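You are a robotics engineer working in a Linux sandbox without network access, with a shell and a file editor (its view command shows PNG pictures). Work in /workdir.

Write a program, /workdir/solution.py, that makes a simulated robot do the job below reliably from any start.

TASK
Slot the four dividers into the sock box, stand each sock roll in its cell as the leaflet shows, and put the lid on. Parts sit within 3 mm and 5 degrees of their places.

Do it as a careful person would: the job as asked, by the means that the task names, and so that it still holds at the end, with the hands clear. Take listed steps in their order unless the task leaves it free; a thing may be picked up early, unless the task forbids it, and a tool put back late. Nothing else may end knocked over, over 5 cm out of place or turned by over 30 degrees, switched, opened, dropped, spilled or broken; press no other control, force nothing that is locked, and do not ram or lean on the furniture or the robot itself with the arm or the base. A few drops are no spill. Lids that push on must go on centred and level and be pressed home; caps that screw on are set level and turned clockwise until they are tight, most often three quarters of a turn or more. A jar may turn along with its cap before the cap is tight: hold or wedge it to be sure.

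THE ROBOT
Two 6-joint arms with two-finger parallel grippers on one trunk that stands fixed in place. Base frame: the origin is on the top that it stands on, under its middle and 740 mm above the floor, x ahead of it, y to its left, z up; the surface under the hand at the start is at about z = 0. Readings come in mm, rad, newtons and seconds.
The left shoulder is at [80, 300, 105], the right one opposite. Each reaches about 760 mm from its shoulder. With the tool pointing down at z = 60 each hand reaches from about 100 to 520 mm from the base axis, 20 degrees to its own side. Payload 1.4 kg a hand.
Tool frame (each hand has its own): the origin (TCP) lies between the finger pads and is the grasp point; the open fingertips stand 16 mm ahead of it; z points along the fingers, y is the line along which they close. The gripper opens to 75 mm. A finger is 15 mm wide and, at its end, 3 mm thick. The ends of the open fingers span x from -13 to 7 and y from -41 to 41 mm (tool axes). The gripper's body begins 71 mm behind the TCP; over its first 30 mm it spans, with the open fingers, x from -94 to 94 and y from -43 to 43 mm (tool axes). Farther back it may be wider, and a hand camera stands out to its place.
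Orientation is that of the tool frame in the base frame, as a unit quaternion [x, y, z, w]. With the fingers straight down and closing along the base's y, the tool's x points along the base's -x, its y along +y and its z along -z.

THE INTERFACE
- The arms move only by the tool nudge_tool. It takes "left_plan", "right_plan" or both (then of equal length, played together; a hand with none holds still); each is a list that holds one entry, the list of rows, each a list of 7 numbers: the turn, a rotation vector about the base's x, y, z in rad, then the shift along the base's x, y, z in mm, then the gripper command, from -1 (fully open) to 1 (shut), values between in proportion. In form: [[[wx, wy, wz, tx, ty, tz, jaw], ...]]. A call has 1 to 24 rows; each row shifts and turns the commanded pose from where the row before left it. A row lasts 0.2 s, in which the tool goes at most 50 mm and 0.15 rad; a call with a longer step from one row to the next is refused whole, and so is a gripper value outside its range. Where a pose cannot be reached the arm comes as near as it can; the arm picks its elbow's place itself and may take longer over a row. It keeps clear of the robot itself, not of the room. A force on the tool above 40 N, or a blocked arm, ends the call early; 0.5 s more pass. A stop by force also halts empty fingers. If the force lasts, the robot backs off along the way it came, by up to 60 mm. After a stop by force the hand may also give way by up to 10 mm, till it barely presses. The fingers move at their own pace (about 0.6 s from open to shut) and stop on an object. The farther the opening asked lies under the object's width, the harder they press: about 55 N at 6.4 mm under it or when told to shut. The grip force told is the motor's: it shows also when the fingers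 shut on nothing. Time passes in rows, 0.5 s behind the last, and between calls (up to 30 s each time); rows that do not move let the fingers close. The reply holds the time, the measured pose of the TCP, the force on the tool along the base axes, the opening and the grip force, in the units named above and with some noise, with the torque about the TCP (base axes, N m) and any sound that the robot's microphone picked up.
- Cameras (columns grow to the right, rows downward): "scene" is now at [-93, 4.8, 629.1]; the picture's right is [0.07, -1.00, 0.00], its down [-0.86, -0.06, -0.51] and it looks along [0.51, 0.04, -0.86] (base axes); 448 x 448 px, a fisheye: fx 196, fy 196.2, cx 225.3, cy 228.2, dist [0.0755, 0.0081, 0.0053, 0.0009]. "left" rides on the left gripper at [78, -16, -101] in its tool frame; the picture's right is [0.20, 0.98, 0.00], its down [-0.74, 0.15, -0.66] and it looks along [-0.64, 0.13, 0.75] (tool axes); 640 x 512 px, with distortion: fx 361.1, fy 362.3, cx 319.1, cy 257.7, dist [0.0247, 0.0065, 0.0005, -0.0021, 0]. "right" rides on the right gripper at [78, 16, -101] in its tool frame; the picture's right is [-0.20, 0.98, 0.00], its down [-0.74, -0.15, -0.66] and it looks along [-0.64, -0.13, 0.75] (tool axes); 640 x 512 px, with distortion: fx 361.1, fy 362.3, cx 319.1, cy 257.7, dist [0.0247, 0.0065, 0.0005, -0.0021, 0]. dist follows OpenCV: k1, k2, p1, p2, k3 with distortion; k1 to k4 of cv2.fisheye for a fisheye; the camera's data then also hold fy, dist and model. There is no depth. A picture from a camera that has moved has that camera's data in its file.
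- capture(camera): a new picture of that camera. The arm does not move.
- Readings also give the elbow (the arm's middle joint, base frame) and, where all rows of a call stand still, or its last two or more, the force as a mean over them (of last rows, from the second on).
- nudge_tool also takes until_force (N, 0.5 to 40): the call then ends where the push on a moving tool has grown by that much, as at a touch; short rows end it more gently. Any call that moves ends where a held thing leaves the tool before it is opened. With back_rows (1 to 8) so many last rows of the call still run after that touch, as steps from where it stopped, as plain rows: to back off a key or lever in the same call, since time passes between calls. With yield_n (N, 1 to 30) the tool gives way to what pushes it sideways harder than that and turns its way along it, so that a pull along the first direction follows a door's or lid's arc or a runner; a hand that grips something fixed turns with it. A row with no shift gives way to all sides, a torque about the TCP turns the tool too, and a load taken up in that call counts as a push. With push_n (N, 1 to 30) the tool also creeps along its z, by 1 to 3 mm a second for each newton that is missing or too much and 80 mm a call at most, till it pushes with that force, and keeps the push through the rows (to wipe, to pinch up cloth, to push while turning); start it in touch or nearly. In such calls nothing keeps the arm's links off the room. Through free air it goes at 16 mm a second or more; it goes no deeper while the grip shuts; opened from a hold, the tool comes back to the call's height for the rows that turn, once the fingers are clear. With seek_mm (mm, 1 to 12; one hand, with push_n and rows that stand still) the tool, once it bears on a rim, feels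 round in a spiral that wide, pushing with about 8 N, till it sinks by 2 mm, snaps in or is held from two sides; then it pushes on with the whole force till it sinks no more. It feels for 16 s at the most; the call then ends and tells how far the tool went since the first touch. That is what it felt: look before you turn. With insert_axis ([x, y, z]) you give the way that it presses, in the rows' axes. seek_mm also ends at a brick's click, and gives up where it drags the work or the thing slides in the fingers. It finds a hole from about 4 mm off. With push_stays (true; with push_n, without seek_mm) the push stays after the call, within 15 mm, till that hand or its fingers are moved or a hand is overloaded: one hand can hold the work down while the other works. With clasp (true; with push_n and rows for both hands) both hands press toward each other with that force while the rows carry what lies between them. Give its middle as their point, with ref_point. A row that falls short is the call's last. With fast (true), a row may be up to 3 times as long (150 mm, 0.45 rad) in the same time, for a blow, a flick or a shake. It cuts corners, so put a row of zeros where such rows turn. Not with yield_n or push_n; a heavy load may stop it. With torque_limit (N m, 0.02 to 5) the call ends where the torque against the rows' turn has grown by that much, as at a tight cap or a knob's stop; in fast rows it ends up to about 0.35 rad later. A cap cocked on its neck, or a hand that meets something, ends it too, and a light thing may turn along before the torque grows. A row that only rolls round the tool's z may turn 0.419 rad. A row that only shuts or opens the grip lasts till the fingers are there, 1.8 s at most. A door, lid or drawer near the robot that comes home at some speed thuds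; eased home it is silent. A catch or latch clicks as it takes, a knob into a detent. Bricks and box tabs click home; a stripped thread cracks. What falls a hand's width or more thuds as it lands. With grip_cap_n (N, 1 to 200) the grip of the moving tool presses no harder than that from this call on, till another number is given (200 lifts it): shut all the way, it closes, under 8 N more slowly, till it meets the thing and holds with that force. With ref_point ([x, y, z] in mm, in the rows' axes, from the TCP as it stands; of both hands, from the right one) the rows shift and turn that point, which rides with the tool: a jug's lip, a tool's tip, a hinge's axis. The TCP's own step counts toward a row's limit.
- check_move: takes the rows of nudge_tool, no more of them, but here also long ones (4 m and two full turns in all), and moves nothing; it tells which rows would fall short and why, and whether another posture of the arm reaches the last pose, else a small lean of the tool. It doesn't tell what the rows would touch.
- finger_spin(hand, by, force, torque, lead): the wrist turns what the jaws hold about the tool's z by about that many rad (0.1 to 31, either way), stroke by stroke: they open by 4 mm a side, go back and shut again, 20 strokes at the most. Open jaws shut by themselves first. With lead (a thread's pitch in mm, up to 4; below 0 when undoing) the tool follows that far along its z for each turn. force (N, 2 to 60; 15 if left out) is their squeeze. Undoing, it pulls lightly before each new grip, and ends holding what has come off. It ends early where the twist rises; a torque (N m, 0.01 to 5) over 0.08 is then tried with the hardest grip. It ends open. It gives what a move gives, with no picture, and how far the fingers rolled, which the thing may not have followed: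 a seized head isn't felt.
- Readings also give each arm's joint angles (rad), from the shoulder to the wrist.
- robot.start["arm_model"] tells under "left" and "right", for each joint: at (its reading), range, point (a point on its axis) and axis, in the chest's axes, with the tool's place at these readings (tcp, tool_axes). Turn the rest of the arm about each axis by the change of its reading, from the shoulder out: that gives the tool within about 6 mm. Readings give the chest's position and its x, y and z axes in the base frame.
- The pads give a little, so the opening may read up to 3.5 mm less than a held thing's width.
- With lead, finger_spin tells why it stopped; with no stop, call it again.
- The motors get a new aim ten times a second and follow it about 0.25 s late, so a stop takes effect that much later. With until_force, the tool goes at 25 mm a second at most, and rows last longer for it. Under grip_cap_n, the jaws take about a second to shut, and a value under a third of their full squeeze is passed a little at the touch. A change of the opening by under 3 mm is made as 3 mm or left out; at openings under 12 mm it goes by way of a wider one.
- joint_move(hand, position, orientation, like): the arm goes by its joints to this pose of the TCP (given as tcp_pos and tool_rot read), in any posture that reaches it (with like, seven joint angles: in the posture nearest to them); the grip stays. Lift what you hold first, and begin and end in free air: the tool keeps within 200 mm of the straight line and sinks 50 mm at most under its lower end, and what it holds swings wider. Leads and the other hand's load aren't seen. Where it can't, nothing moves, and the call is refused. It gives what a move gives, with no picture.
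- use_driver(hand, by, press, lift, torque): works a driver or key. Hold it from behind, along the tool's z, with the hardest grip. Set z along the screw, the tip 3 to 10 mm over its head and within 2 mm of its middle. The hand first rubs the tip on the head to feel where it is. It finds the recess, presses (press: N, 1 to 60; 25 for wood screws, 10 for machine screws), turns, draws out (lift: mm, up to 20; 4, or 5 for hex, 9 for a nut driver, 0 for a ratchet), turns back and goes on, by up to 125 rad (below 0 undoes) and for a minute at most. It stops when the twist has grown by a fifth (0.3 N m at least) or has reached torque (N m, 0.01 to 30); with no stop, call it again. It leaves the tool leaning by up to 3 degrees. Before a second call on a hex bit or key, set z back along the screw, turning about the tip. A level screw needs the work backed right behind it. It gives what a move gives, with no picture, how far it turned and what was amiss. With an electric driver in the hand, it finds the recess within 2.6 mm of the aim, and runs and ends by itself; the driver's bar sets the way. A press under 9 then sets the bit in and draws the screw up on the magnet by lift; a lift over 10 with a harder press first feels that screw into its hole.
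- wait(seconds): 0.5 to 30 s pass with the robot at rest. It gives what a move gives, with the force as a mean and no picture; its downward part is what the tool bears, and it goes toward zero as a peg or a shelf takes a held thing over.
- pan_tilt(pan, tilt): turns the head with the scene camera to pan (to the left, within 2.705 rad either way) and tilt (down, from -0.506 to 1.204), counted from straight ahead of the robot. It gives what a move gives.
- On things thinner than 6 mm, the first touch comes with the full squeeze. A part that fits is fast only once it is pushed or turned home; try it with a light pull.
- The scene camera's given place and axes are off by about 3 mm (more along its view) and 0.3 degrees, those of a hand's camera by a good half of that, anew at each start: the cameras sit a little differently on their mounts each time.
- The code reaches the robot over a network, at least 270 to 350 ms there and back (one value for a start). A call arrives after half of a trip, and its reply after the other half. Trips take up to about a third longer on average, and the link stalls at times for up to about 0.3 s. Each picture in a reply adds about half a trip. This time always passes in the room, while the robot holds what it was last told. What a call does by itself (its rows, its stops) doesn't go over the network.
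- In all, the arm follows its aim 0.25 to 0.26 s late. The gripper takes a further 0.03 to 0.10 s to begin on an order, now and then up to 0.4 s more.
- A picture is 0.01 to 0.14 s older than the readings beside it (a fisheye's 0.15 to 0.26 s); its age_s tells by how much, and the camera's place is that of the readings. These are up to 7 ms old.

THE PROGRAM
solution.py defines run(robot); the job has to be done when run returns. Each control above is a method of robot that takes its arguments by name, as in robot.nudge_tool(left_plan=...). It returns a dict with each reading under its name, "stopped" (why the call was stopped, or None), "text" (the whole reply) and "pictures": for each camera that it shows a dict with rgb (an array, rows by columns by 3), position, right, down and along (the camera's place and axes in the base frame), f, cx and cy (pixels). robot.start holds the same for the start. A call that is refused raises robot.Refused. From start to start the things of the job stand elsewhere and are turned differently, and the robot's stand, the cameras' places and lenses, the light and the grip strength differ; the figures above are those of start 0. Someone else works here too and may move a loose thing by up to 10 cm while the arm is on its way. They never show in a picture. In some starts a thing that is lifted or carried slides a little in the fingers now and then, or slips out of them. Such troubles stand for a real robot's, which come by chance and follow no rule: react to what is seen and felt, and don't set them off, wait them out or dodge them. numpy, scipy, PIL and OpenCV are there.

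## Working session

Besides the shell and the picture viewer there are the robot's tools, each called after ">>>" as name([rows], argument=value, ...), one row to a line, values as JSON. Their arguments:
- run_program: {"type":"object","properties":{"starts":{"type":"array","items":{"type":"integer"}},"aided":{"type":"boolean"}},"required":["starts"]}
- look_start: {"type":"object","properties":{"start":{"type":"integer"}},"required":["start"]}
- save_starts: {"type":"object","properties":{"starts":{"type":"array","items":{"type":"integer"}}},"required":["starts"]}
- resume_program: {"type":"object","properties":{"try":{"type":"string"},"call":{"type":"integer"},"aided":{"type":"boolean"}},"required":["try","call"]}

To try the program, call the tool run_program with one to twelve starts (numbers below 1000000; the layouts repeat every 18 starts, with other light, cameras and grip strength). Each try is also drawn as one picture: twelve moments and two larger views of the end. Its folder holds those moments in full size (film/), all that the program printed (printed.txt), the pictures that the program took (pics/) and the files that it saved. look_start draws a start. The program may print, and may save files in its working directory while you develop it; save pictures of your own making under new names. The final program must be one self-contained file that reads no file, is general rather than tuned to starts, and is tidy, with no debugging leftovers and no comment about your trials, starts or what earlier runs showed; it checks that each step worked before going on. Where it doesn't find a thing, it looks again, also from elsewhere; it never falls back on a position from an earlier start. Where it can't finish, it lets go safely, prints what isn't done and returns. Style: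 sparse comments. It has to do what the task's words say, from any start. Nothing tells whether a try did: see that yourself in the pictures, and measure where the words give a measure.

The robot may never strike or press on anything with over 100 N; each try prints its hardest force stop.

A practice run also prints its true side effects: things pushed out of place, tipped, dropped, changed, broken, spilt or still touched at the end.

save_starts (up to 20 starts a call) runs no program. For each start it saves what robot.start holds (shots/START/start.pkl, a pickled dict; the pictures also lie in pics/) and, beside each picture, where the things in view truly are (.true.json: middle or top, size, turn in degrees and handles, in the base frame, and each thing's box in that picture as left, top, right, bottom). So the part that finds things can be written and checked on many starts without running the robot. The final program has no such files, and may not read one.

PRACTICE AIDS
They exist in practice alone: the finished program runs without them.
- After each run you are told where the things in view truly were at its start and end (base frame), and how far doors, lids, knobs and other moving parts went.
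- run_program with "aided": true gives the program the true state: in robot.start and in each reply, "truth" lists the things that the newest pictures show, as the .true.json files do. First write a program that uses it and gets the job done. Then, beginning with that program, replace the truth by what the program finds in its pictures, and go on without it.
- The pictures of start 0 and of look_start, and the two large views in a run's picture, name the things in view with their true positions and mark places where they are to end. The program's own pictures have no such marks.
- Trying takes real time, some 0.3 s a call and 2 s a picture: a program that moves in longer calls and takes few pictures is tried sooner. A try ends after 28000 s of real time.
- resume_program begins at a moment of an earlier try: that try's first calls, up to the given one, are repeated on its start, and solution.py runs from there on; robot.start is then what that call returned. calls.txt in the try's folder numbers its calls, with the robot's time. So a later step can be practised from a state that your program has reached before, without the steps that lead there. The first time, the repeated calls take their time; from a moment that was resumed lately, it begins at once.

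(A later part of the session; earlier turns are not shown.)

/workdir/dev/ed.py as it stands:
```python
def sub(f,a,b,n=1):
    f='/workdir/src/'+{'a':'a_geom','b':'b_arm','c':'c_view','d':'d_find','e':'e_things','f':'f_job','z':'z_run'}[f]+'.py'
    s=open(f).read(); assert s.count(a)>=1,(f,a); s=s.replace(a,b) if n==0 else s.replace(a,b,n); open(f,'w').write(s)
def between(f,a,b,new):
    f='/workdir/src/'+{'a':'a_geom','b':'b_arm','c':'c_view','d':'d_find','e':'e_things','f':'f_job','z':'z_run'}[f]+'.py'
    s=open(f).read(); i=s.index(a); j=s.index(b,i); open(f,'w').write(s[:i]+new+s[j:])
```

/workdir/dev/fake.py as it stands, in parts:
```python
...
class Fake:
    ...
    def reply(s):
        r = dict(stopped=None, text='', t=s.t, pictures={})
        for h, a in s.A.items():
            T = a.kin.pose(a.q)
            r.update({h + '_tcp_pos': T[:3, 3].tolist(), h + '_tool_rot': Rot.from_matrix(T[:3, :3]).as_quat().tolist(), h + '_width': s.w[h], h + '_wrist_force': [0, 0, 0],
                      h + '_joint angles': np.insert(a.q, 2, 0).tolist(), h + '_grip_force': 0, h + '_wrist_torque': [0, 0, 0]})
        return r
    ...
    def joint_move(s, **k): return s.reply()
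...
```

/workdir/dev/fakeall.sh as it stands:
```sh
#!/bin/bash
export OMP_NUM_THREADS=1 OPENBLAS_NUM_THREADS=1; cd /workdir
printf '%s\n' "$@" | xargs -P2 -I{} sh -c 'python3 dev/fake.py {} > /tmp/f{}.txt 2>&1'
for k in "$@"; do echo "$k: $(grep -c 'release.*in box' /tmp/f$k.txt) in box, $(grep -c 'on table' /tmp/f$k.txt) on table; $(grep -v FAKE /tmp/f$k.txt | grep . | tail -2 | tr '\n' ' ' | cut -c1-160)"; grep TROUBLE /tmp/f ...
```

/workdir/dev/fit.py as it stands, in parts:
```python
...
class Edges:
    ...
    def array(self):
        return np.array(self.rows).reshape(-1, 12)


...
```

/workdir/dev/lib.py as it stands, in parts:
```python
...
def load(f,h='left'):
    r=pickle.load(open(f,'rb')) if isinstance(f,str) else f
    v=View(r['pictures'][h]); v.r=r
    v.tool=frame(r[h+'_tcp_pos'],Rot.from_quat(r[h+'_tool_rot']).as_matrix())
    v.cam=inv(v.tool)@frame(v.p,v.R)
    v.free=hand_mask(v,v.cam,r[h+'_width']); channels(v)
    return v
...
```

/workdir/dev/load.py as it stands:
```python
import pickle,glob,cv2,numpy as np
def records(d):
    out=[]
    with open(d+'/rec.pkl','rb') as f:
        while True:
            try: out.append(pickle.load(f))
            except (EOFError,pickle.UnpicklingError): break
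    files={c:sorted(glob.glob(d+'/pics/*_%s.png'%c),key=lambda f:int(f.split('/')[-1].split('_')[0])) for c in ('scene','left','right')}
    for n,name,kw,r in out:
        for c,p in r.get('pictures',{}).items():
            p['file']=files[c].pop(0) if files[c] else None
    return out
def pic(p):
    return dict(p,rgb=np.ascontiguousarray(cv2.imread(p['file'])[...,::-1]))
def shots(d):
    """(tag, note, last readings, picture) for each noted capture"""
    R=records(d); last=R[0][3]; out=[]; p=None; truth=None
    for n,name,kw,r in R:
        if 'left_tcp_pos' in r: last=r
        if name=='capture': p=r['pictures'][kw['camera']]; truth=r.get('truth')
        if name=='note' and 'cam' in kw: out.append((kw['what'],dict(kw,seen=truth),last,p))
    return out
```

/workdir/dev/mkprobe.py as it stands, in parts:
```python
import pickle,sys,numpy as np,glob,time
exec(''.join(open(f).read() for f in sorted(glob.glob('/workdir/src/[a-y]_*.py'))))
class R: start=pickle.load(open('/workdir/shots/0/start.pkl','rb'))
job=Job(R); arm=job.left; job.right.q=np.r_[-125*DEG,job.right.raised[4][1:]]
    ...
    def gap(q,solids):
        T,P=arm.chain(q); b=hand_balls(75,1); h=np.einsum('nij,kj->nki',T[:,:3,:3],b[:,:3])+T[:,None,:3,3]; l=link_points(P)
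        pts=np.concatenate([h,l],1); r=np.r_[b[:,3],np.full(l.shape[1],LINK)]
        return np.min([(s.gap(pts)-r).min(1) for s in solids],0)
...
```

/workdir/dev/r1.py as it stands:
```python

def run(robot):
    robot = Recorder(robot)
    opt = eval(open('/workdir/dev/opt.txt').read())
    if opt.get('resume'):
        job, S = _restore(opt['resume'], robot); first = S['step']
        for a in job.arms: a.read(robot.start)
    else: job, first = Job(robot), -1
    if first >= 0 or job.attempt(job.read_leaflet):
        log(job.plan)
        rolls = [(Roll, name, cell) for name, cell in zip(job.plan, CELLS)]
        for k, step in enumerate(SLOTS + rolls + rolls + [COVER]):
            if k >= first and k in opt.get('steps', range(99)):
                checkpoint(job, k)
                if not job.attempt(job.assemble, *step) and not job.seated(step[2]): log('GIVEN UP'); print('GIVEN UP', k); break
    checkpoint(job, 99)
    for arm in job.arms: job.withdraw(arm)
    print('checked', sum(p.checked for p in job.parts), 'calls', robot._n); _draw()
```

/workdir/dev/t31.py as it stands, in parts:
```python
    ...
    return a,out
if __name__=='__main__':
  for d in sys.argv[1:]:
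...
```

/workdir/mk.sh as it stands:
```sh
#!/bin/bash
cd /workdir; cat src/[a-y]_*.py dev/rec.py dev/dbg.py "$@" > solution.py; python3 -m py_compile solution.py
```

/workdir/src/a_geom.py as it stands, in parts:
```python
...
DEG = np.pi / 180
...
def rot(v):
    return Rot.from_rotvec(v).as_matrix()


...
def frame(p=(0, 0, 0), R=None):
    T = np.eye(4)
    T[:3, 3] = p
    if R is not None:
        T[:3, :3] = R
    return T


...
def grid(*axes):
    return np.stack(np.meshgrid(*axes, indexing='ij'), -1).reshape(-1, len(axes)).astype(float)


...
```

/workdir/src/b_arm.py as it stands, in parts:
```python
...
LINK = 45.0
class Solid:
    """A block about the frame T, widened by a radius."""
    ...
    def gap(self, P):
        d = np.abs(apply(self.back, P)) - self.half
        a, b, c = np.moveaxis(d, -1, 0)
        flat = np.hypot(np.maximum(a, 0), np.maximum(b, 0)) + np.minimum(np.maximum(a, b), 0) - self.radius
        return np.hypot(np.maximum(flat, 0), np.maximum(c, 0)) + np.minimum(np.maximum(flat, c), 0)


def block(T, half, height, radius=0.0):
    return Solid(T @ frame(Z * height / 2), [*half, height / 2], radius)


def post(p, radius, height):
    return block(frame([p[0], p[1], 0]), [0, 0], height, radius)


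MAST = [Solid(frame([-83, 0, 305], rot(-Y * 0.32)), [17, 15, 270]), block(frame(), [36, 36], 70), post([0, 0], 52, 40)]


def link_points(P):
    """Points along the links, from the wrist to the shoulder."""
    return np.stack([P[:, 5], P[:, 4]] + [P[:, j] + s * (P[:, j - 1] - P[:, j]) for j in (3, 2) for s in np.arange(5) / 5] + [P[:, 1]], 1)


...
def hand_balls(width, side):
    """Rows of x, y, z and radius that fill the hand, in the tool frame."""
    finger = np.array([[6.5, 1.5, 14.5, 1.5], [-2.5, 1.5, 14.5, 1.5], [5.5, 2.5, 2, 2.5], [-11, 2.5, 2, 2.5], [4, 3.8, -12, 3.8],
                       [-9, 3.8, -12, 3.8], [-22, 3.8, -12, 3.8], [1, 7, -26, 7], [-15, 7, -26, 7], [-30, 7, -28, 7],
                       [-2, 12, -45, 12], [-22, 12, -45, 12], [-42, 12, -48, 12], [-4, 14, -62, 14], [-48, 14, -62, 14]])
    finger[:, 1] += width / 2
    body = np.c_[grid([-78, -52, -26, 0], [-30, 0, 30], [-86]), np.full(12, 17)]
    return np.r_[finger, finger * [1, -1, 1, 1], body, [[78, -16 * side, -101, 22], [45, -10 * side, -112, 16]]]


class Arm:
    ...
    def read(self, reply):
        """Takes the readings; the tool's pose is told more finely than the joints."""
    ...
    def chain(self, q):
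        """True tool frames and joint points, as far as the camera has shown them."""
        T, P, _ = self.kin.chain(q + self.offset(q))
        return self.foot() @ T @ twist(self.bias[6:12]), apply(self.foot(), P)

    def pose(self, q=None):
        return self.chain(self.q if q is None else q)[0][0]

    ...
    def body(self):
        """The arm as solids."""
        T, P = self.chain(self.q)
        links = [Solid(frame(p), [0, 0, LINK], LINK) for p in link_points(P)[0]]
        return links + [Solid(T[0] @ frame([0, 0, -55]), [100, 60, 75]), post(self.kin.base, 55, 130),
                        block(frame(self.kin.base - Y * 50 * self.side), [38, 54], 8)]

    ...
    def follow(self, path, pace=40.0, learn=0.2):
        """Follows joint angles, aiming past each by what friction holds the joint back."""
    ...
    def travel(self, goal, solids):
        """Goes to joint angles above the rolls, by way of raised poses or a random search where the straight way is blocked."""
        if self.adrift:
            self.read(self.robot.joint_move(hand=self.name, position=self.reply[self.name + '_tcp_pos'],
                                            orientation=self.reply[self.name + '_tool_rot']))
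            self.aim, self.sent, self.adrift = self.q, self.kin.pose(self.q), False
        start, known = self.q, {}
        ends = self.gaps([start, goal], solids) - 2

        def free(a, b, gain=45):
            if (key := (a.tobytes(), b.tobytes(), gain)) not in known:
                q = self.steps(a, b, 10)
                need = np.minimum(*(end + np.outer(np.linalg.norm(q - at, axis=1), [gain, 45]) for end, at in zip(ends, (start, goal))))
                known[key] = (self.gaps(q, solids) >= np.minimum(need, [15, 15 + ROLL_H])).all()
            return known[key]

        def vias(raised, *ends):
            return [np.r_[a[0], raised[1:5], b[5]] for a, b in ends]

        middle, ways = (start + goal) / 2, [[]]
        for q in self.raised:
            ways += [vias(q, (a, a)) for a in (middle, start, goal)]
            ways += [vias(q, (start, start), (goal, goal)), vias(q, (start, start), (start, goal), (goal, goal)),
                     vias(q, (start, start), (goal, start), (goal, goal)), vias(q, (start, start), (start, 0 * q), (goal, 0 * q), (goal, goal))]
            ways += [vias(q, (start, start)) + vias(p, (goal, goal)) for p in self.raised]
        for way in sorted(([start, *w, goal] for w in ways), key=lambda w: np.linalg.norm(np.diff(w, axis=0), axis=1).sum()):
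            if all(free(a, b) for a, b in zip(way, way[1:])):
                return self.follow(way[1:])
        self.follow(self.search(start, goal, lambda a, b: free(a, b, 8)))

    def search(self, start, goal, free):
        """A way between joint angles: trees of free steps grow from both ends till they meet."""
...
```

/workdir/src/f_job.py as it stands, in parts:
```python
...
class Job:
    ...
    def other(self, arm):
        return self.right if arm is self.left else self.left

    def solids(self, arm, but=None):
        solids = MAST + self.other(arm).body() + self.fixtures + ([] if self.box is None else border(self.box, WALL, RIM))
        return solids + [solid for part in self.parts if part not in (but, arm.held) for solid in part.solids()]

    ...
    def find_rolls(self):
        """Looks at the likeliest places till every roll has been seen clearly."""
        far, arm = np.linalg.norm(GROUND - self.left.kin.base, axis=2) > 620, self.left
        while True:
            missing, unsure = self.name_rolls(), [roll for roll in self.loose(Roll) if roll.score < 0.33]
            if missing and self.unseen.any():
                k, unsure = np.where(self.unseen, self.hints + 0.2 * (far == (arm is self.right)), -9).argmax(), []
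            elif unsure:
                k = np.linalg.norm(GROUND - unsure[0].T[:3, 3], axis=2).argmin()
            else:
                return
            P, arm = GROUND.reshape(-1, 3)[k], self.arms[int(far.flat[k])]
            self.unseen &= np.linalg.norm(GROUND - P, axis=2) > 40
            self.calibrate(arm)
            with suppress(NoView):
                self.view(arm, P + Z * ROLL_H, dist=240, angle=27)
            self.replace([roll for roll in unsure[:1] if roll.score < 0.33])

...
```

```bash
cd /workdir; cat > dev/t51.py <<'E'
import pickle,sys,numpy as np,glob,re
exec(''.join(open(f).read() for f in sorted(glob.glob('/workdir/src/[a-y]_*.py'))))
np.set_printoptions(precision=1,suppress=True,linewidth=200)
class R: start=pickle.load(open('/workdir/shots/0/start.pkl','rb'))
job=Job(R); arm=job.left
out,job.right.q=pickle.load(open('/workdir/runs/024_start36/probe.pkl','rb'))
def parts(q,solids):
    T,P=arm.chain(q); b=hand_balls(75,1); h=np.einsum('nij,kj->nki',T[:,:3,:3],b[:,:3])+T[:,None,:3,3]; l=link_points(P)
    pts=np.concatenate([h,l],1); r=np.r_[b[:,3],np.full(l.shape[1],LINK)]
    return np.array([(s.gap(pts)-r) for s in solids]),pts
D=[]
for name,path,text in out:
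    m=re.search(r'short: row (\d+)',text); k=int(m.group(1))-1 if m else None
    if k is not None and k<6: continue
    solids=MAST if name=='mast' else job.right.body()
    q=path[k] if m else path[-1]
    g,pts=parts(np.array([path[k-1] if m else q,q]),solids)
    s,j=np.unravel_index(g[:,1].argmin(),g[:,1].shape)
    D.append((name,bool(m),g[:,0].min(),g[:,1].min(),s,j,pts[1,j],path,k))
if __name__=='__main__':
  for name in ('mast','post'):
    for hit in (True,False):
        for s in sorted({d[4] for d in D if d[0]==name}):
            for lo,hi,tag in ((0,30,'finger'),(30,42,'body'),(42,44,'camera'),(44,46,'wrist'),(46,99,'links')):
                v=[d[3] for d in D if d[0]==name and d[1]==hit and d[4]==s and lo<=d[5]<hi]
                if v: print(name,'hit' if hit else 'free','solid',s,tag,len(v),np.percentile(v,[0,10,50,90,100]))
  print(set(re.sub(r'[\d.]+','',t)[-130:-40] for _,_,t in out if 'body' not in t))
E
timeout 120 python3 dev/t51.py
```

```text
mast hit solid 0 finger 83 [-5.2 -1.6  4.1 15.5 28.5]
mast hit solid 0 body 28 [-13.7  -9.3  11.9  26.4  27.7]
mast hit solid 0 camera 70 [-14.1  -7.1   2.2   7.9  13.1]
mast hit solid 0 wrist 4 [-9.7 -7.5 -1.   3.5  4.8]
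mast hit solid 0 links 7 [-17.3 -17.1  -3.9  18.6  49.9]
mast hit solid 1 finger 68 [-11.8  -5.9   0.6  13.4  63.8]
mast hit solid 2 finger 12 [-3.1 -2.2  3.9  5.7 11.5]
mast free solid 0 finger 1 [-0.6 -0.6 -0.6 -0.6 -0.6]
mast free solid 0 body 3 [-12.7 -12.3 -10.6  -2.7  -0.7]
mast free solid 0 camera 4 [-9.  -8.  -4.3 -2.7 -2.7]
mast free solid 0 links 14 [-10.5  -9.2  -4.3  -0.8  -0.4]
mast free solid 1 finger 3 [-4.4 -3.7 -0.6 -0.5 -0.5]
mast free solid 1 camera 3 [-12.8 -12.1  -9.1  -5.9  -5.1]
post hit solid 11 finger 2 [-14.  -13.9 -13.6 -13.2 -13.1]
post hit solid 14 finger 52 [-31.8 -19.4  -6.1  10.   35.1]
post hit solid 14 body 1 [23.7 23.7 23.7 23.7 23.7]
post free solid 14 finger 25 [-18.7 -16.3  -6.3  -1.4  -0.3]
{'', ': row , , , , ,  (row : the arm would meet the other arm; short by  mm and  rad; another p', '  mm and  rad; no clear posture reaches the last pose from here; it does with the tool tur', 'w , , , , , , ,  (row : the arm would meet the other arm; short by  mm and  rad; no clear ', 'll short: row ,  (row : the arm would meet the other arm; short by  mm and  rad; no clear ', 'y  mm and  rad; no clear posture reaches the last pose from here; it does with the tool tu', ' short: row , ,  (row : the arm would meet the other arm; short by  mm and  rad; no clear ', 'fall short: row  (row : the arm would meet the other arm; short by  mm and  rad; another p'}
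```

```bash
cd /workdir && cat > dev/t52.py <<'E'
exec(open('/workdir/dev/t51.py').read().split("if __name__")[0])
txt={id(p):t for _,p,t in out}
for d in sorted([d for d in D if d[1]],key=lambda d:-d[3])[:45]:
    T=arm.pose(d[7][d[8]]); 
    print(d[0],'gap %.0f->%.0f'%(d[2],d[3]),'solid',d[4],'ball',d[5],d[6],'tcp',T[:3,3],'yaw %.0f lean %.0f'%(np.arctan2(-T[0,1],T[1,1])/DEG,np.arccos(-T[2,2])/DEG),re.search(r'\(row \d+: (.*?)rad',txt[id(d[7])]).group(1)[14:])
E
timeout 120 python3 dev/t52.py
```

```text
mast gap 66->64 solid 1 ball 10 [  39.5 -102.4  106.5] tcp [  46.6 -154.2   64.8] yaw -3 lean 16 meet the robot's body; short by 10.0 mm and 0.017 
mast gap 58->50 solid 0 ball 48 [ 34.4 -28.7 303.4] tcp [  64.9 -199.7   65.1] yaw -39 lean 35 meet the robot's body; short by 3.0 mm and 0.0 
post gap 39->35 solid 14 ball 16 [  83.8 -211.5   55.3] tcp [ 123.8 -218.7   64.7] yaw -117 lean 45 meet the robot's body; short by 12.0 mm and 0.017 
mast gap 35->28 solid 0 ball 29 [-15.   23.4 286.3] tcp [ 44.8   7.  215.9] yaw -134 lean 16 meet the robot's body; short by 5.0 mm and 0.017 
mast gap 35->28 solid 0 ball 30 [  3.  -32.9 229.5] tcp [ 43.8 -67.4 122.2] yaw 177 lean 21 meet the robot's body; short by 3.0 mm and 0.017 
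mast gap 32->27 solid 0 ball 32 [ 19.7  42.1 160.9] tcp [99.3 55.4 72.2] yaw 171 lean 3 meet the robot's body; short by 4.0 mm and 0.017 
mast gap 32->27 solid 0 ball 29 [-10.1  37.3 249.2] tcp [ 51.3  32.  178.5] yaw -124 lean 15 meet the robot's body; short by 7.0 mm and 0.035 
mast gap 35->27 solid 0 ball 30 [  0.6 -30.5 236.7] tcp [ 57.1 -47.9 132.4] yaw -162 lean 18 meet the robot's body; short by 10.0 mm and 0.035 
mast gap 34->26 solid 0 ball 30 [  7.1 -39.1 201.3] tcp [ 73.7 -60.8 103.9] yaw -170 lean 10 meet the robot's body; short by 7.0 mm and 0.017 
mast gap 29->26 solid 0 ball 29 [ -6.8  46.9 206.3] tcp [ 54.1  65.  137.3] yaw -109 lean 10 meet the robot's body; short by 8.0 mm and 0.035 
mast gap 33->26 solid 0 ball 27 [  0.7  10.3 227. ] tcp [ 44.  -21.7 166.9] yaw -147 lean 24 meet the robot's body; short by 8.0 mm and 0.017 
post gap 31->25 solid 14 ball 16 [  93.7 -225.3   48. ] tcp [ 134.  -219.8   57. ] yaw -99 lean 43 meet the robot's body; short by 13.0 mm and 0.017 
mast gap 27->25 solid 0 ball 29 [-19.9  48.2 235.6] tcp [ 39.   78.4 169.1] yaw -102 lean 6 meet the robot's body; short by 8.0 mm and 0.035 
mast gap 32->24 solid 0 ball 30 [ 21.  -24.9 171.7] tcp [101.1  -4.8  84.7] yaw -143 lean 2 meet the robot's body; short by 10.0 mm and 0.035 
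post gap 28->24 solid 14 ball 30 [  89.3 -234.2  167. ] tcp [ 135.7 -221.4   57.2] yaw -124 lean 24 meet the robot's body; short by 6.0 mm and 0.017 
mast gap 27->22 solid 1 ball 1 [45.6 21.1 91.4] tcp [ 61.7  57.4 104.2] yaw 164 lean 12 meet the robot's body; short by 7.0 mm and 0.035 
mast gap 28->22 solid 0 ball 32 [ -3.3  27.  235.5] tcp [ 66.4  49.4 140.5] yaw 178 lean 7 meet the robot's body; short by 3.0 mm and 0.017 
mast gap 27->21 solid 0 ball 29 [  3.4  32.3 195.6] tcp [ 66.3  38.7 126.3] yaw -117 lean 12 meet the robot's body; short by 9.0 mm and 0.035 
post gap 32->21 solid 14 ball 1 [ 118.8 -249.6   51.7] tcp [ 102.2 -212.3   60.3] yaw -139 lean 42 meet the robot's body; short by 11.0 mm and 0.017 
mast gap 27->20 solid 0 ball 30 [  1.3  -5.3 221.3] tcp [ 69.6 -27.2 125.3] yaw -171 lean 9 meet the robot's body; short by 7.0 mm and 0.017 
post gap 24->17 solid 14 ball 16 [  93.6 -234.1   42.6] tcp [ 134.4 -234.7   51.2] yaw -108 lean 44 meet the robot's body; short by 14.0 mm and 0.035 
mast gap 24->17 solid 0 ball 30 [ 22.3   7.8 148.4] tcp [ 86.6 -19.8  51. ] yaw -177 lean 9 meet the robot's body; short by 6.0 mm and 0.017 
mast gap 20->17 solid 1 ball 0 [46.   8.9 85.2] tcp [ 48.8  48.1 100.4] yaw 175 lean 22 meet the robot's body; short by 8.0 mm and 0.035 
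mast gap 23->16 solid 0 ball 30 [  0.    3.9 214.6] tcp [ 59.9 -22.9 114.2] yaw -177 lean 12 meet the robot's body; short by 6.0 mm and 0.017 
mast gap 22->16 solid 0 ball 16 [22.1 -5.4 98. ] tcp [ 61.6 -14.4 107.7] yaw -119 lean 39 meet the robot's body; short by 4.0 mm and 0.017 
mast gap 22->16 solid 0 ball 16 [-31.3  22.8 252.3] tcp [  4.6   5.4 264.5] yaw -129 lean 29 meet the robot's body; short by 7.0 mm and 0.017 
mast gap 18->16 solid 1 ball 15 [28.1 -8.9 87.3] tcp [ 62.7 -26.7 103.6] yaw -119 lean 27 meet the robot's body; short by 6.0 mm and 0.017 
mast gap 22->16 solid 0 ball 15 [20.3 21.7 97.4] tcp [ 58.1  32.  112.9] yaw -78 lean 31 meet the robot's body; short by 4.0 mm and 0.017 
mast gap 22->15 solid 0 ball 30 [-15.7  14.6 258.9] tcp [ 47.3  12.3 156.9] yaw -153 lean 14 meet the robot's body; short by 9.0 mm and 0.035 
mast gap 20->15 solid 0 ball 0 [23.9 -5.8 89.7] tcp [ 41.2 -40.6 106.1] yaw 19 lean 5 meet the robot's body; short by 8.0 mm and 0.017 
mast gap 23->15 solid 0 ball 31 [  8.3  -7.5 185.6] tcp [ 85.1 -17.2  99. ] yaw 173 lean 1 meet the robot's body; short by 4.0 mm and 0.017 
mast gap 20->15 solid 1 ball 18 [47.6 38.9 82.6] tcp [87.2 26.6 83.1] yaw -123 lean 8 meet the robot's body; short by 8.0 mm and 0.035 
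mast gap 22->15 solid 0 ball 27 [  5.8   3.5 176.1] tcp [ 55.  -18.4 115.9] yaw -134 lean 24 meet the robot's body; short by 7.0 mm and 0.017 
mast gap 18->15 solid 1 ball 15 [35.8  1.2 86.2] tcp [ 39.2 -37.5 102.5] yaw -178 lean 33 meet the robot's body; short by 4.0 mm and 0.017 
mast gap 19->15 solid 0 ball 16 [-17.5  26.9 195.6] tcp [ 21.4  17.3 207.3] yaw -117 lean 30 meet the robot's body; short by 7.0 mm and 0.017 
mast gap 20->14 solid 0 ball 30 [-17.4  30.6 248. ] tcp [ 22.7   5.1 137.9] yaw -170 lean 25 meet the robot's body; short by 8.0 mm and 0.017 
mast gap 20->14 solid 1 ball 18 [ 51.1 -43.1  69. ] tcp [ 61.3 -83.4  68.8] yaw 179 lean 14 meet the robot's body; short by 3.0 mm and 0.017 
mast gap 21->14 solid 0 ball 1 [  8.8  13.8 131. ] tcp [ 23.9  51.4 141. ] yaw 172 lean 33 meet the robot's body; short by 4.0 mm and 0.017 
mast gap 20->14 solid 0 ball 32 [-16.4  15.  255.4] tcp [ 54.4  45.7 163.6] yaw -179 lean 4 meet the robot's body; short by 8.0 mm and 0.035 
mast gap 17->13 solid 0 ball 15 [19.5  4.8 96.9] tcp [ 41.7  37.7 111.2] yaw -25 lean 0 meet the robot's body; short by 4.0 mm and 0.017 
mast gap 14->13 solid 0 ball 30 [ -9.9  43.8 167.5] tcp [48.2 58.9 63.7] yaw -134 lean 16 meet the robot's body; short by 5.0 mm and 0.017 
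mast gap 20->13 solid 1 ball 1 [50.6 10.4 69.3] tcp [47.1 50.  81.7] yaw -165 lean 19 meet the robot's body; short by 5.0 mm and 0.017 
mast gap 20->13 solid 0 ball 42 [ 24.6  -1.4 145.7] tcp [116.7 -75.7  95.3] yaw -46 lean 29 meet the robot's body; short by 4.0 mm and 0.017 
mast gap 20->13 solid 0 ball 29 [ -0.6 -35.7 164.7] tcp [ 20.1 -91.7  92.4] yaw 175 lean 19 meet the robot's body; short by 5.0 mm and 0.017 
mast gap 21->13 solid 0 ball 0 [ 16.8 -23.3  94.4] tcp [ 35.9 -57.5 109.8] yaw 19 lean 1 meet the robot's body; short by 6.0 mm and 0.017 
```

```bash
cd /workdir && python3 - <<'E'
import sys; sys.path.insert(0,'dev')
from ed import *
sub('b',"""MAST = [Solid(frame([-83, 0, 305], rot(-Y * 0.32)), [17, 15, 270]), block(frame(), [36, 36], 70), post([0, 0], 52, 40)]
""","""MAST = [Solid(frame([-83, 0, 305], rot(-Y * 0.32)), [17, 15, 270]), block(frame(), [36, 36], 70), post([0, 0], 52, 40)]
KEEP_OFF = [Solid(solid.T, solid.half + Z * margin, solid.radius + margin) for solid, margin in zip(MAST, (15, 6, 5))]
""")
sub('b',"""    body = np.c_[grid([-78, -52, -26, 0], [-30, 0, 30], [-86]), np.full(12, 17)]
""","""    body = np.r_[np.c_[grid([-78, -52, -26, 0], [-30, 0, 30], [-86]), np.full(12, 17)], np.c_[grid([-90], [-40, 40], [-76, -96]), np.full(4, 6)]]
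""")
sub('b',"block(frame(self.kin.base - Y * 50 * self.side), [38, 54], 8)]","block(frame(self.kin.base - Y * 50 * self.side), [42, 58], 45)]")
sub('f',"solids = MAST + self.other(arm).body() + self.fixtures","solids = KEEP_OFF + self.other(arm).body() + self.fixtures")
sub('b',"""        if self.adrift:
            self.read(self.robot.joint_move(hand=self.name, position=self.reply[self.name + '_tcp_pos'],
                                            orientation=self.reply[self.name + '_tool_rot']))
            self.aim, self.sent, self.adrift = self.q, self.kin.pose(self.q), False
        start, known = self.q, {}
""","""        start, known = self.q, {}
""")
sub('b',"""        for way in sorted(([start, *w, goal] for w in ways), key=lambda w: np.linalg.norm(np.diff(w, axis=0), axis=1).sum()):
            if all(free(a, b) for a, b in zip(way, way[1:])):
                return self.follow(way[1:])
        self.follow(self.search(start, goal, lambda a, b: free(a, b, 8)))
""","""        ways = sorted(([start, *way, goal] for way in ways), key=lambda way: np.linalg.norm(np.diff(way, axis=0), axis=1).sum())
        way = next((way[1:] for way in ways if all(free(a, b) for a, b in zip(way, way[1:]))), None)
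        self.follow(way or self.search(start, goal, lambda a, b: free(a, b, 8)))
        if self.adrift:
            with suppress(self.robot.Refused):
                self.read(self.robot.joint_move(hand=self.name, position=self.sent[:3, 3].tolist(),
                                                orientation=Rot.from_matrix(self.sent[:3, :3]).as_quat().tolist()))
                self.adrift = False
""")
sub('f',"""        while True:
            missing, unsure""","""        for _ in range(40):
            missing, unsure""")
E
sed -n 1,105p dev/fake.py
```

```text
"""Offline stand-in: exact kinematics with a bias, ray-cast pictures, no physics.  usage: fake.py start [...]"""
import sys, os, glob, pickle, time
sys.path.insert(0, '/workdir/dev')
from load import records, pic, shots
K = int(sys.argv[1]); d = glob.glob('/workdir/runs/01[34]_start%d' % (18 + K % 18))[0]
os.makedirs('/tmp/fake%d' % K, exist_ok=True); os.chdir('/tmp/fake%d' % K); os.system('rm -rf dbg cp_*')
exec(compile(open('/workdir/solution.py').read(), '/workdir/solution.py', 'exec'))
OAK, WAL = np.array([2.0, 1.35, 0.6]), np.array([1.15, 0.68, 0.38])
def tone_rgb(t, k=1.0):
    c = np.exp([t[1] * k, 0, t[2] * k]); return c / np.cbrt(c.prod()) * np.exp(t[0])
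class Fake:
    class Refused(Exception): pass
    def __init__(s):
        R = records(d); s.start = dict(R[0][3]); s.start['pictures'] = {c: pic(p) for c, p in s.start['pictures'].items()}
        s.scene = pic(shots(d)[1][3]); th = [r for r in R if r[1] == 'note'][-1][2]['things']
        s.A = {h: Arm(s, h, np.array([0, 0, 105.])) for h in ('left', 'right')}; rng = np.random.default_rng(K)
        s.cmd = {h: a.told.copy() for h, a in s.A.items()}; s.w = dict(left=75., right=75.); s.held = {}; s.t = 0; s.rays = {}
        for a in s.A.values(): a.bias = rng.normal(size=24) * Arm.ERRORS * np.r_[np.full(12, 0.8), np.zeros(12)]
        s.th = {}
        for i, t in enumerate(th):
            n = t['name']; T = upright([*t['centre'][:2], t['foot_top_z'][0]], t['yaw'] * DEG)
            if 'roll' in n: s.th[n.split()[0]] = ['roll', T]
            elif 'divider' in n: s.th[n.split()[0] + str(i)] = [n.split()[0], T]
            elif 'lid' in n: s.th['lid'] = ['lid', T @ upright([0, 0, 0], np.pi / 2)]
            elif 'box' in n: s.box = T @ upright([0, 0, 0], np.pi / 2)
            else: s.sheet = T @ upright([0, 0, 0], np.pi / 2) @ frame([-94, 0, 0], rot(Y * SHEET_LEAN))
    def reply(s):
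        r = dict(stopped=None, text='', t=s.t, pictures={})
        for h, a in s.A.items():
            T = a.kin.pose(a.q)
            r.update({h + '_tcp_pos': T[:3, 3].tolist(), h + '_tool_rot': Rot.from_matrix(T[:3, :3]).as_quat().tolist(), h + '_width': s.w[h], h + '_wrist_force': [0, 0, 0],
                      h + '_joint angles': np.insert(a.q, 2, 0).tolist(), h + '_grip_force': 0, h + '_wrist_torque': [0, 0, 0]})
        return r
    def pan_tilt(s, **k): return s.reply()
    def wait(s, **k): return s.reply()
    def joint_move(s, **k): return s.reply()
    def nudge_tool(s, left_plan=None, right_plan=None, **k):
        h = 'left' if left_plan else 'right'; a = s.A[h]; rows = np.array((left_plan or right_plan)[0]); P = []
        assert len(rows) <= 24 and np.linalg.norm(rows[:, 3:6], axis=1).max() <= 50 and np.linalg.norm(rows[:, :3], axis=1).max() <= 0.15 and np.abs(rows[:, 6]).max() <= 1, rows
        for r in rows: s.cmd[h] = frame(s.cmd[h][:3, 3] + r[3:6], rot(r[:3]) @ s.cmd[h][:3, :3]); P.append(s.cmd[h])
        Q = a.kin.solve(P); s.t += 0.2 * len(rows) + 0.8
        if a.kin.margin(Q).min() < -0.03: print('   FAKE out of reach', h, a.kin.margin(Q).min()); return dict(s.reply(), text='out of reach')
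        for q in Q:
            e = q - a.q; fr = np.array([2, 3, 3, 5, 6, 12]) / 1000; a.q = a.q + np.sign(e) * np.maximum(np.abs(e) - fr, 0)
        T = a.pose(); want = 37.5 * (1 - rows[-1, 6])
        if h in s.held:
            n, H, w = s.held[h]; s.th[n][1] = T @ H
            if want > w + 2:
                del s.held[h]; U = s.th[n][1]; B = inv(s.box) @ U; inside = (np.abs(B[:2, 3]) < BOX).all()
                z = (75 if n == 'lid' else FLOOR) if inside else 0
                print('   FAKE release', n, 'in box' if inside else 'on table', (B if inside else U)[:3, 3].round(1), 'yaw %.1f tilt %.1f' % (yaw_of(B) / DEG, np.arccos(min(1, U[2, 2])) / DEG))
                s.th[n][1] = levelled(U, z)
        elif want < s.w[h]:
            for n, (kind, U) in s.th.items():
                p = apply(inv(U) @ T, [-2, 0, 5]); w = dict(roll=47.1, lid=26.9).get(kind, 3.0)
                ok = abs(p[0]) < LENGTH[kind] / 2 and abs(p[1]) < s.w[h] / 2 and p[2] < TALL if kind in LENGTH else np.hypot(*p[:2]) < 14 and p[2] < (64 if kind == 'roll' else 40)
                if ok and want < w:
                    H = inv(T) @ U
                    if kind in LENGTH:
                        y = H[:3, 1]; v = np.cross(y, Y * np.sign(y[1])); H = frame(R=rot(v)) @ H; H[1, 3] = 0
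                    else: H[1, 3] -= apply(H, Z * p[2])[1]
                    s.held[h] = (n, H, w); s.th[n][1] = T @ H; print('   FAKE grasp', h, n, p.round(1))
        s.w[h] = max(want, s.held[h][2]) if h in s.held else want
        return s.reply()
    def capture(s, camera):
        if camera == 'scene': return dict(pictures=dict(scene=s.scene))
        a, p = s.A[camera], s.start['pictures'][camera]; C = a.pose() @ a.mount; v = View(p)
        if camera not in s.rays:
            uv = grid(np.arange(512), np.arange(640))[:, ::-1]
            xy = cv2.undistortPoints(uv[:, None], np.array([[v.f[0], 0, v.c[0]], [0, v.f[1], v.c[1]], [0, 0, 1]]), v.k[:5])[:, 0]
            s.rays[camera] = np.c_[xy, np.ones(len(xy))].reshape(512, 640, 3).astype(np.float32)
        D = s.rays[camera]; dz = D @ C[2, :3]; depth = np.where(dz < -1e-3, -C[2, 3] / np.minimum(dz, -1e-3), 1e4); im = np.ones((512, 640, 3), np.float32)
        def draw(T, half, col, cyl=False, tex=None):
            half = np.array(half, float); M = inv(T) @ C; Pc = apply(inv(M), grid(*[np.linspace(-1, 1, 5)] * 3) * half)
            if Pc[:, 2].max() < 5: return
            uv = v.pixels(Pc); lo = np.clip(uv.min(0) - 25, 0, [640, 512]).astype(int); hi = np.clip(uv.max(0) + 25, 0, [640, 512]).astype(int)
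            if (hi <= lo).any(): return
            roi = np.s_[lo[1]:hi[1], lo[0]:hi[0]]; dd = D[roi] @ M[:3, :3].T.astype(np.float32) + 1e-9; o = M[:3, 3].astype(np.float32)
            t1, t2 = (-half.astype(np.float32) - o) / dd, (half.astype(np.float32) - o) / dd; tn, tf = np.minimum(t1, t2), np.maximum(t1, t2)
            if cyl:
                A = dd[..., 0] ** 2 + dd[..., 1] ** 2; B = dd[..., 0] * o[0] + dd[..., 1] * o[1]; q = B * B - A * (o[0] ** 2 + o[1] ** 2 - half[0] ** 2); r = np.sqrt(np.maximum(q, 0))
                tn[..., 0] = tn[..., 1] = (-B - r) / A; tf[..., 0] = tf[..., 1] = np.where(q > 0, (-B + r) / A, -1)
            t = np.maximum(np.maximum(tn[..., 0], tn[..., 1]), tn[..., 2]); hit = (t < np.minimum(np.minimum(tf[..., 0], tf[..., 1]), tf[..., 2])) & (t > 1) & (t < depth[roi])
            top = tn[..., 2][hit] == t[hit]; c = np.where(top, 1.0, 0.62)[:, None] * col
            if tex: c = tex(o + dd[hit] * t[hit][:, None], top, c)
            im[roi][hit] = c; depth[roi][hit] = t[hit]
        for b in border(s.box, WALL, RIM): draw(b.T, b.half, OAK)
        draw(s.box, [*BOX - 1, FLOOR], OAK * 0.85)
        def panel(P, top, c):
            c[:] = 1.9; P = P + [0, 0, SHEET[1] / 2] - PANEL
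            for k, n in enumerate(SOCKS): c[np.hypot(P[:, 1] - 29.3 * (1 - k % 3), P[:, 2] - 24.5 * (1 - k // 3)) < 8] = tone_rgb(np.array(SOCKS[n]) * 0.65 + [0, 0.05, -0.08])
            return c
        draw(s.sheet @ frame([1, 0, SHEET[1] / 2]), [1, *SHEET / 2], OAK, tex=panel)
        def spiral(P, top, c):
            r = np.hypot(P[:, 0], P[:, 1]); return c * (1 + 0.15 * top * np.cos(r * 2 * np.pi / SPIRAL - np.arctan2(P[:, 1], P[:, 0])))[:, None]
        for n, (kind, U) in s.th.items():
            if kind == 'roll': draw(U @ frame(Z * 32), [24, 24, 32], tone_rgb(SOCKS[n]), True, spiral)
            elif kind == 'lid':
                for b in border(U, LID_BAR, LID_TOP): draw(b.T, b.half, OAK)
                draw(U @ frame(Z * 29), [14, 14, 6], OAK, True)
            else:
                for c in (0, 1.5, 3): draw(U @ frame(Z * 24), [LENGTH[kind] / 2 - c, THICK[kind] / 2, 21 + c], OAK * 1.05 if kind == 'long' else WAL)
        rgb = np.uint8(np.clip(im * 105, 0, 255)); T = a.kin.pose(a.q) @ a.mount
        return dict(pictures={camera: dict(p, rgb=rgb, position=T[:3, 3], right=T[:3, 0], down=T[:3, 1], along=T[:3, 2])})
F = Fake(); run(F); print('done', K, 'time %.0f' % F.t, 'cpu %.0f' % time.process_time())
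```

```bash
cd /workdir && python3 - <<'E'
import sys; sys.path.insert(0,'dev')
from ed import *
sub('b',"""                self.read(self.robot.joint_move(hand=self.name, position=self.sent[:3, 3].tolist(),
""","""                self.read(self.robot.joint_move(hand=self.name, position=self.sent[:3, 3].tolist(), like=self.reply[self.name + '_joint angles'],
""")
E
./mk.sh dev/r1.py && timeout 560 dev/fakeall.sh 16 8; grep -n "pick_lid" /tmp/fake16/log.txt | cut -c1-220 | head; grep "choose.*grey" /tmp/fake16/log.txt | cut -c1-200
```

```text
16: 13 in box, 1 on table; checked 13 calls 884 done 16 time 1583 cpu 102 
TROUBLE 323 Trouble('the grey roll was not found') attempt:1483/assemble:1448
TROUBLE 624 Trouble('the box lid is not where it was') attempt:1483/assemble:1447/pick_lid:1379/locate:1184
TROUBLE 668 Trouble('the box lid is not where it was') attempt:1483/assemble:1447/pick_lid:1379/locate:1184
TROUBLE 712 Trouble('the box lid is not where it was') attempt:1483/assemble:1447/pick_lid:1379/locate:1184
8: 14 in box, 1 on table; checked 14 calls 510 done 8 time 890 cpu 33 
457:589 left  pick_lid:1379                  box -- hits   0 share 0.00 strain  0.0 moved [ 0.   0.  -0.1] tcp [626.5 244.9 137.5] w 75.0 rolls 0
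458:     fit pick_lid:1379: hits 325 share 1.00 strain 0.2 d [ 0.   0.   0.5 -0.4  2.7 -0. ] sd [0.  0.1 0.  0.1 0.2 0.1]
460:     glide 594 pick_lid:1382/drag:1407 z 33.5 left [ 0.1  0.  -0.  -0.  -0.2 -0.3] F [0 0 0]
461:     glide 595 pick_lid:1382/drag:1407 z 31.5 left [ 0.1  0.  -0.  -0.  -0.3 -0.2] F [0 0 0]
462:     glide 596 pick_lid:1382/drag:1407 z 29.5 left [ 0.1  0.  -0.  -0.  -0.3 -0.2] F [0 0 0]
463:     glide 597 pick_lid:1382/drag:1407 z 27.5 left [ 0.1  0.  -0.  -0.  -0.2 -0.3] F [0 0 0]
464:     glide 598 pick_lid:1382/drag:1407 z 25.5 left [ 0.1  0.  -0.  -0.  -0.3 -0.2] F [0 0 0]
465:     glide 599 pick_lid:1382/drag:1407 z 23.5 left [ 0.1  0.  -0.  -0.  -0.3 -0.2] F [0 0 0]
466:     glide 600 pick_lid:1382/drag:1407 z 21.5 left [ 0.1  0.  -0.  -0.  -0.2 -0.2] F [0 0 0]
467:     glide 601 pick_lid:1382/drag:1407 z 19.5 left [ 0.1  0.  -0.  -0.  -0.3 -0.2] F [0 0 0]
     choose left grey roll [-54.6 -73.1   0. ] none
     choose left grey roll [-54.6 -73.1   0. ] none
     choose left grey roll [-54.6 -73.1   0. ] none
     choose left grey roll [-54.6 -73.1   0. ] none
     choose right grey roll [-54.6 -73.1   0. ] cost 33 [ 1.7  1.  54. ] (yaw -150 lean 0) (yaw 75 lean 0) t 16.7
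     choose right grey roll [-54.6 -73.1   0. ] cost 36 [-1.2 -4.4 51.9] (yaw 75 lean 35) (yaw 135 lean 35) t 0.1
     choose right grey roll [-54.6 -73.1   0. ] cost 39 [-1.2 -4.4 51.9] (yaw 75 lean 35) (yaw 105 lean 35) t 0.2
     choose right grey roll [-54.6 -73.1   0. ] cost 34 [-1.2 -4.4 51.9] (yaw 75 lean 35) (yaw 75 lean 35) t 0.1
     choose left grey roll [120. -64.   0.] cost 28 [ 0.   3.6 53. ] (yaw -90 lean 20) (yaw -45 lean 20) t 0.5
```

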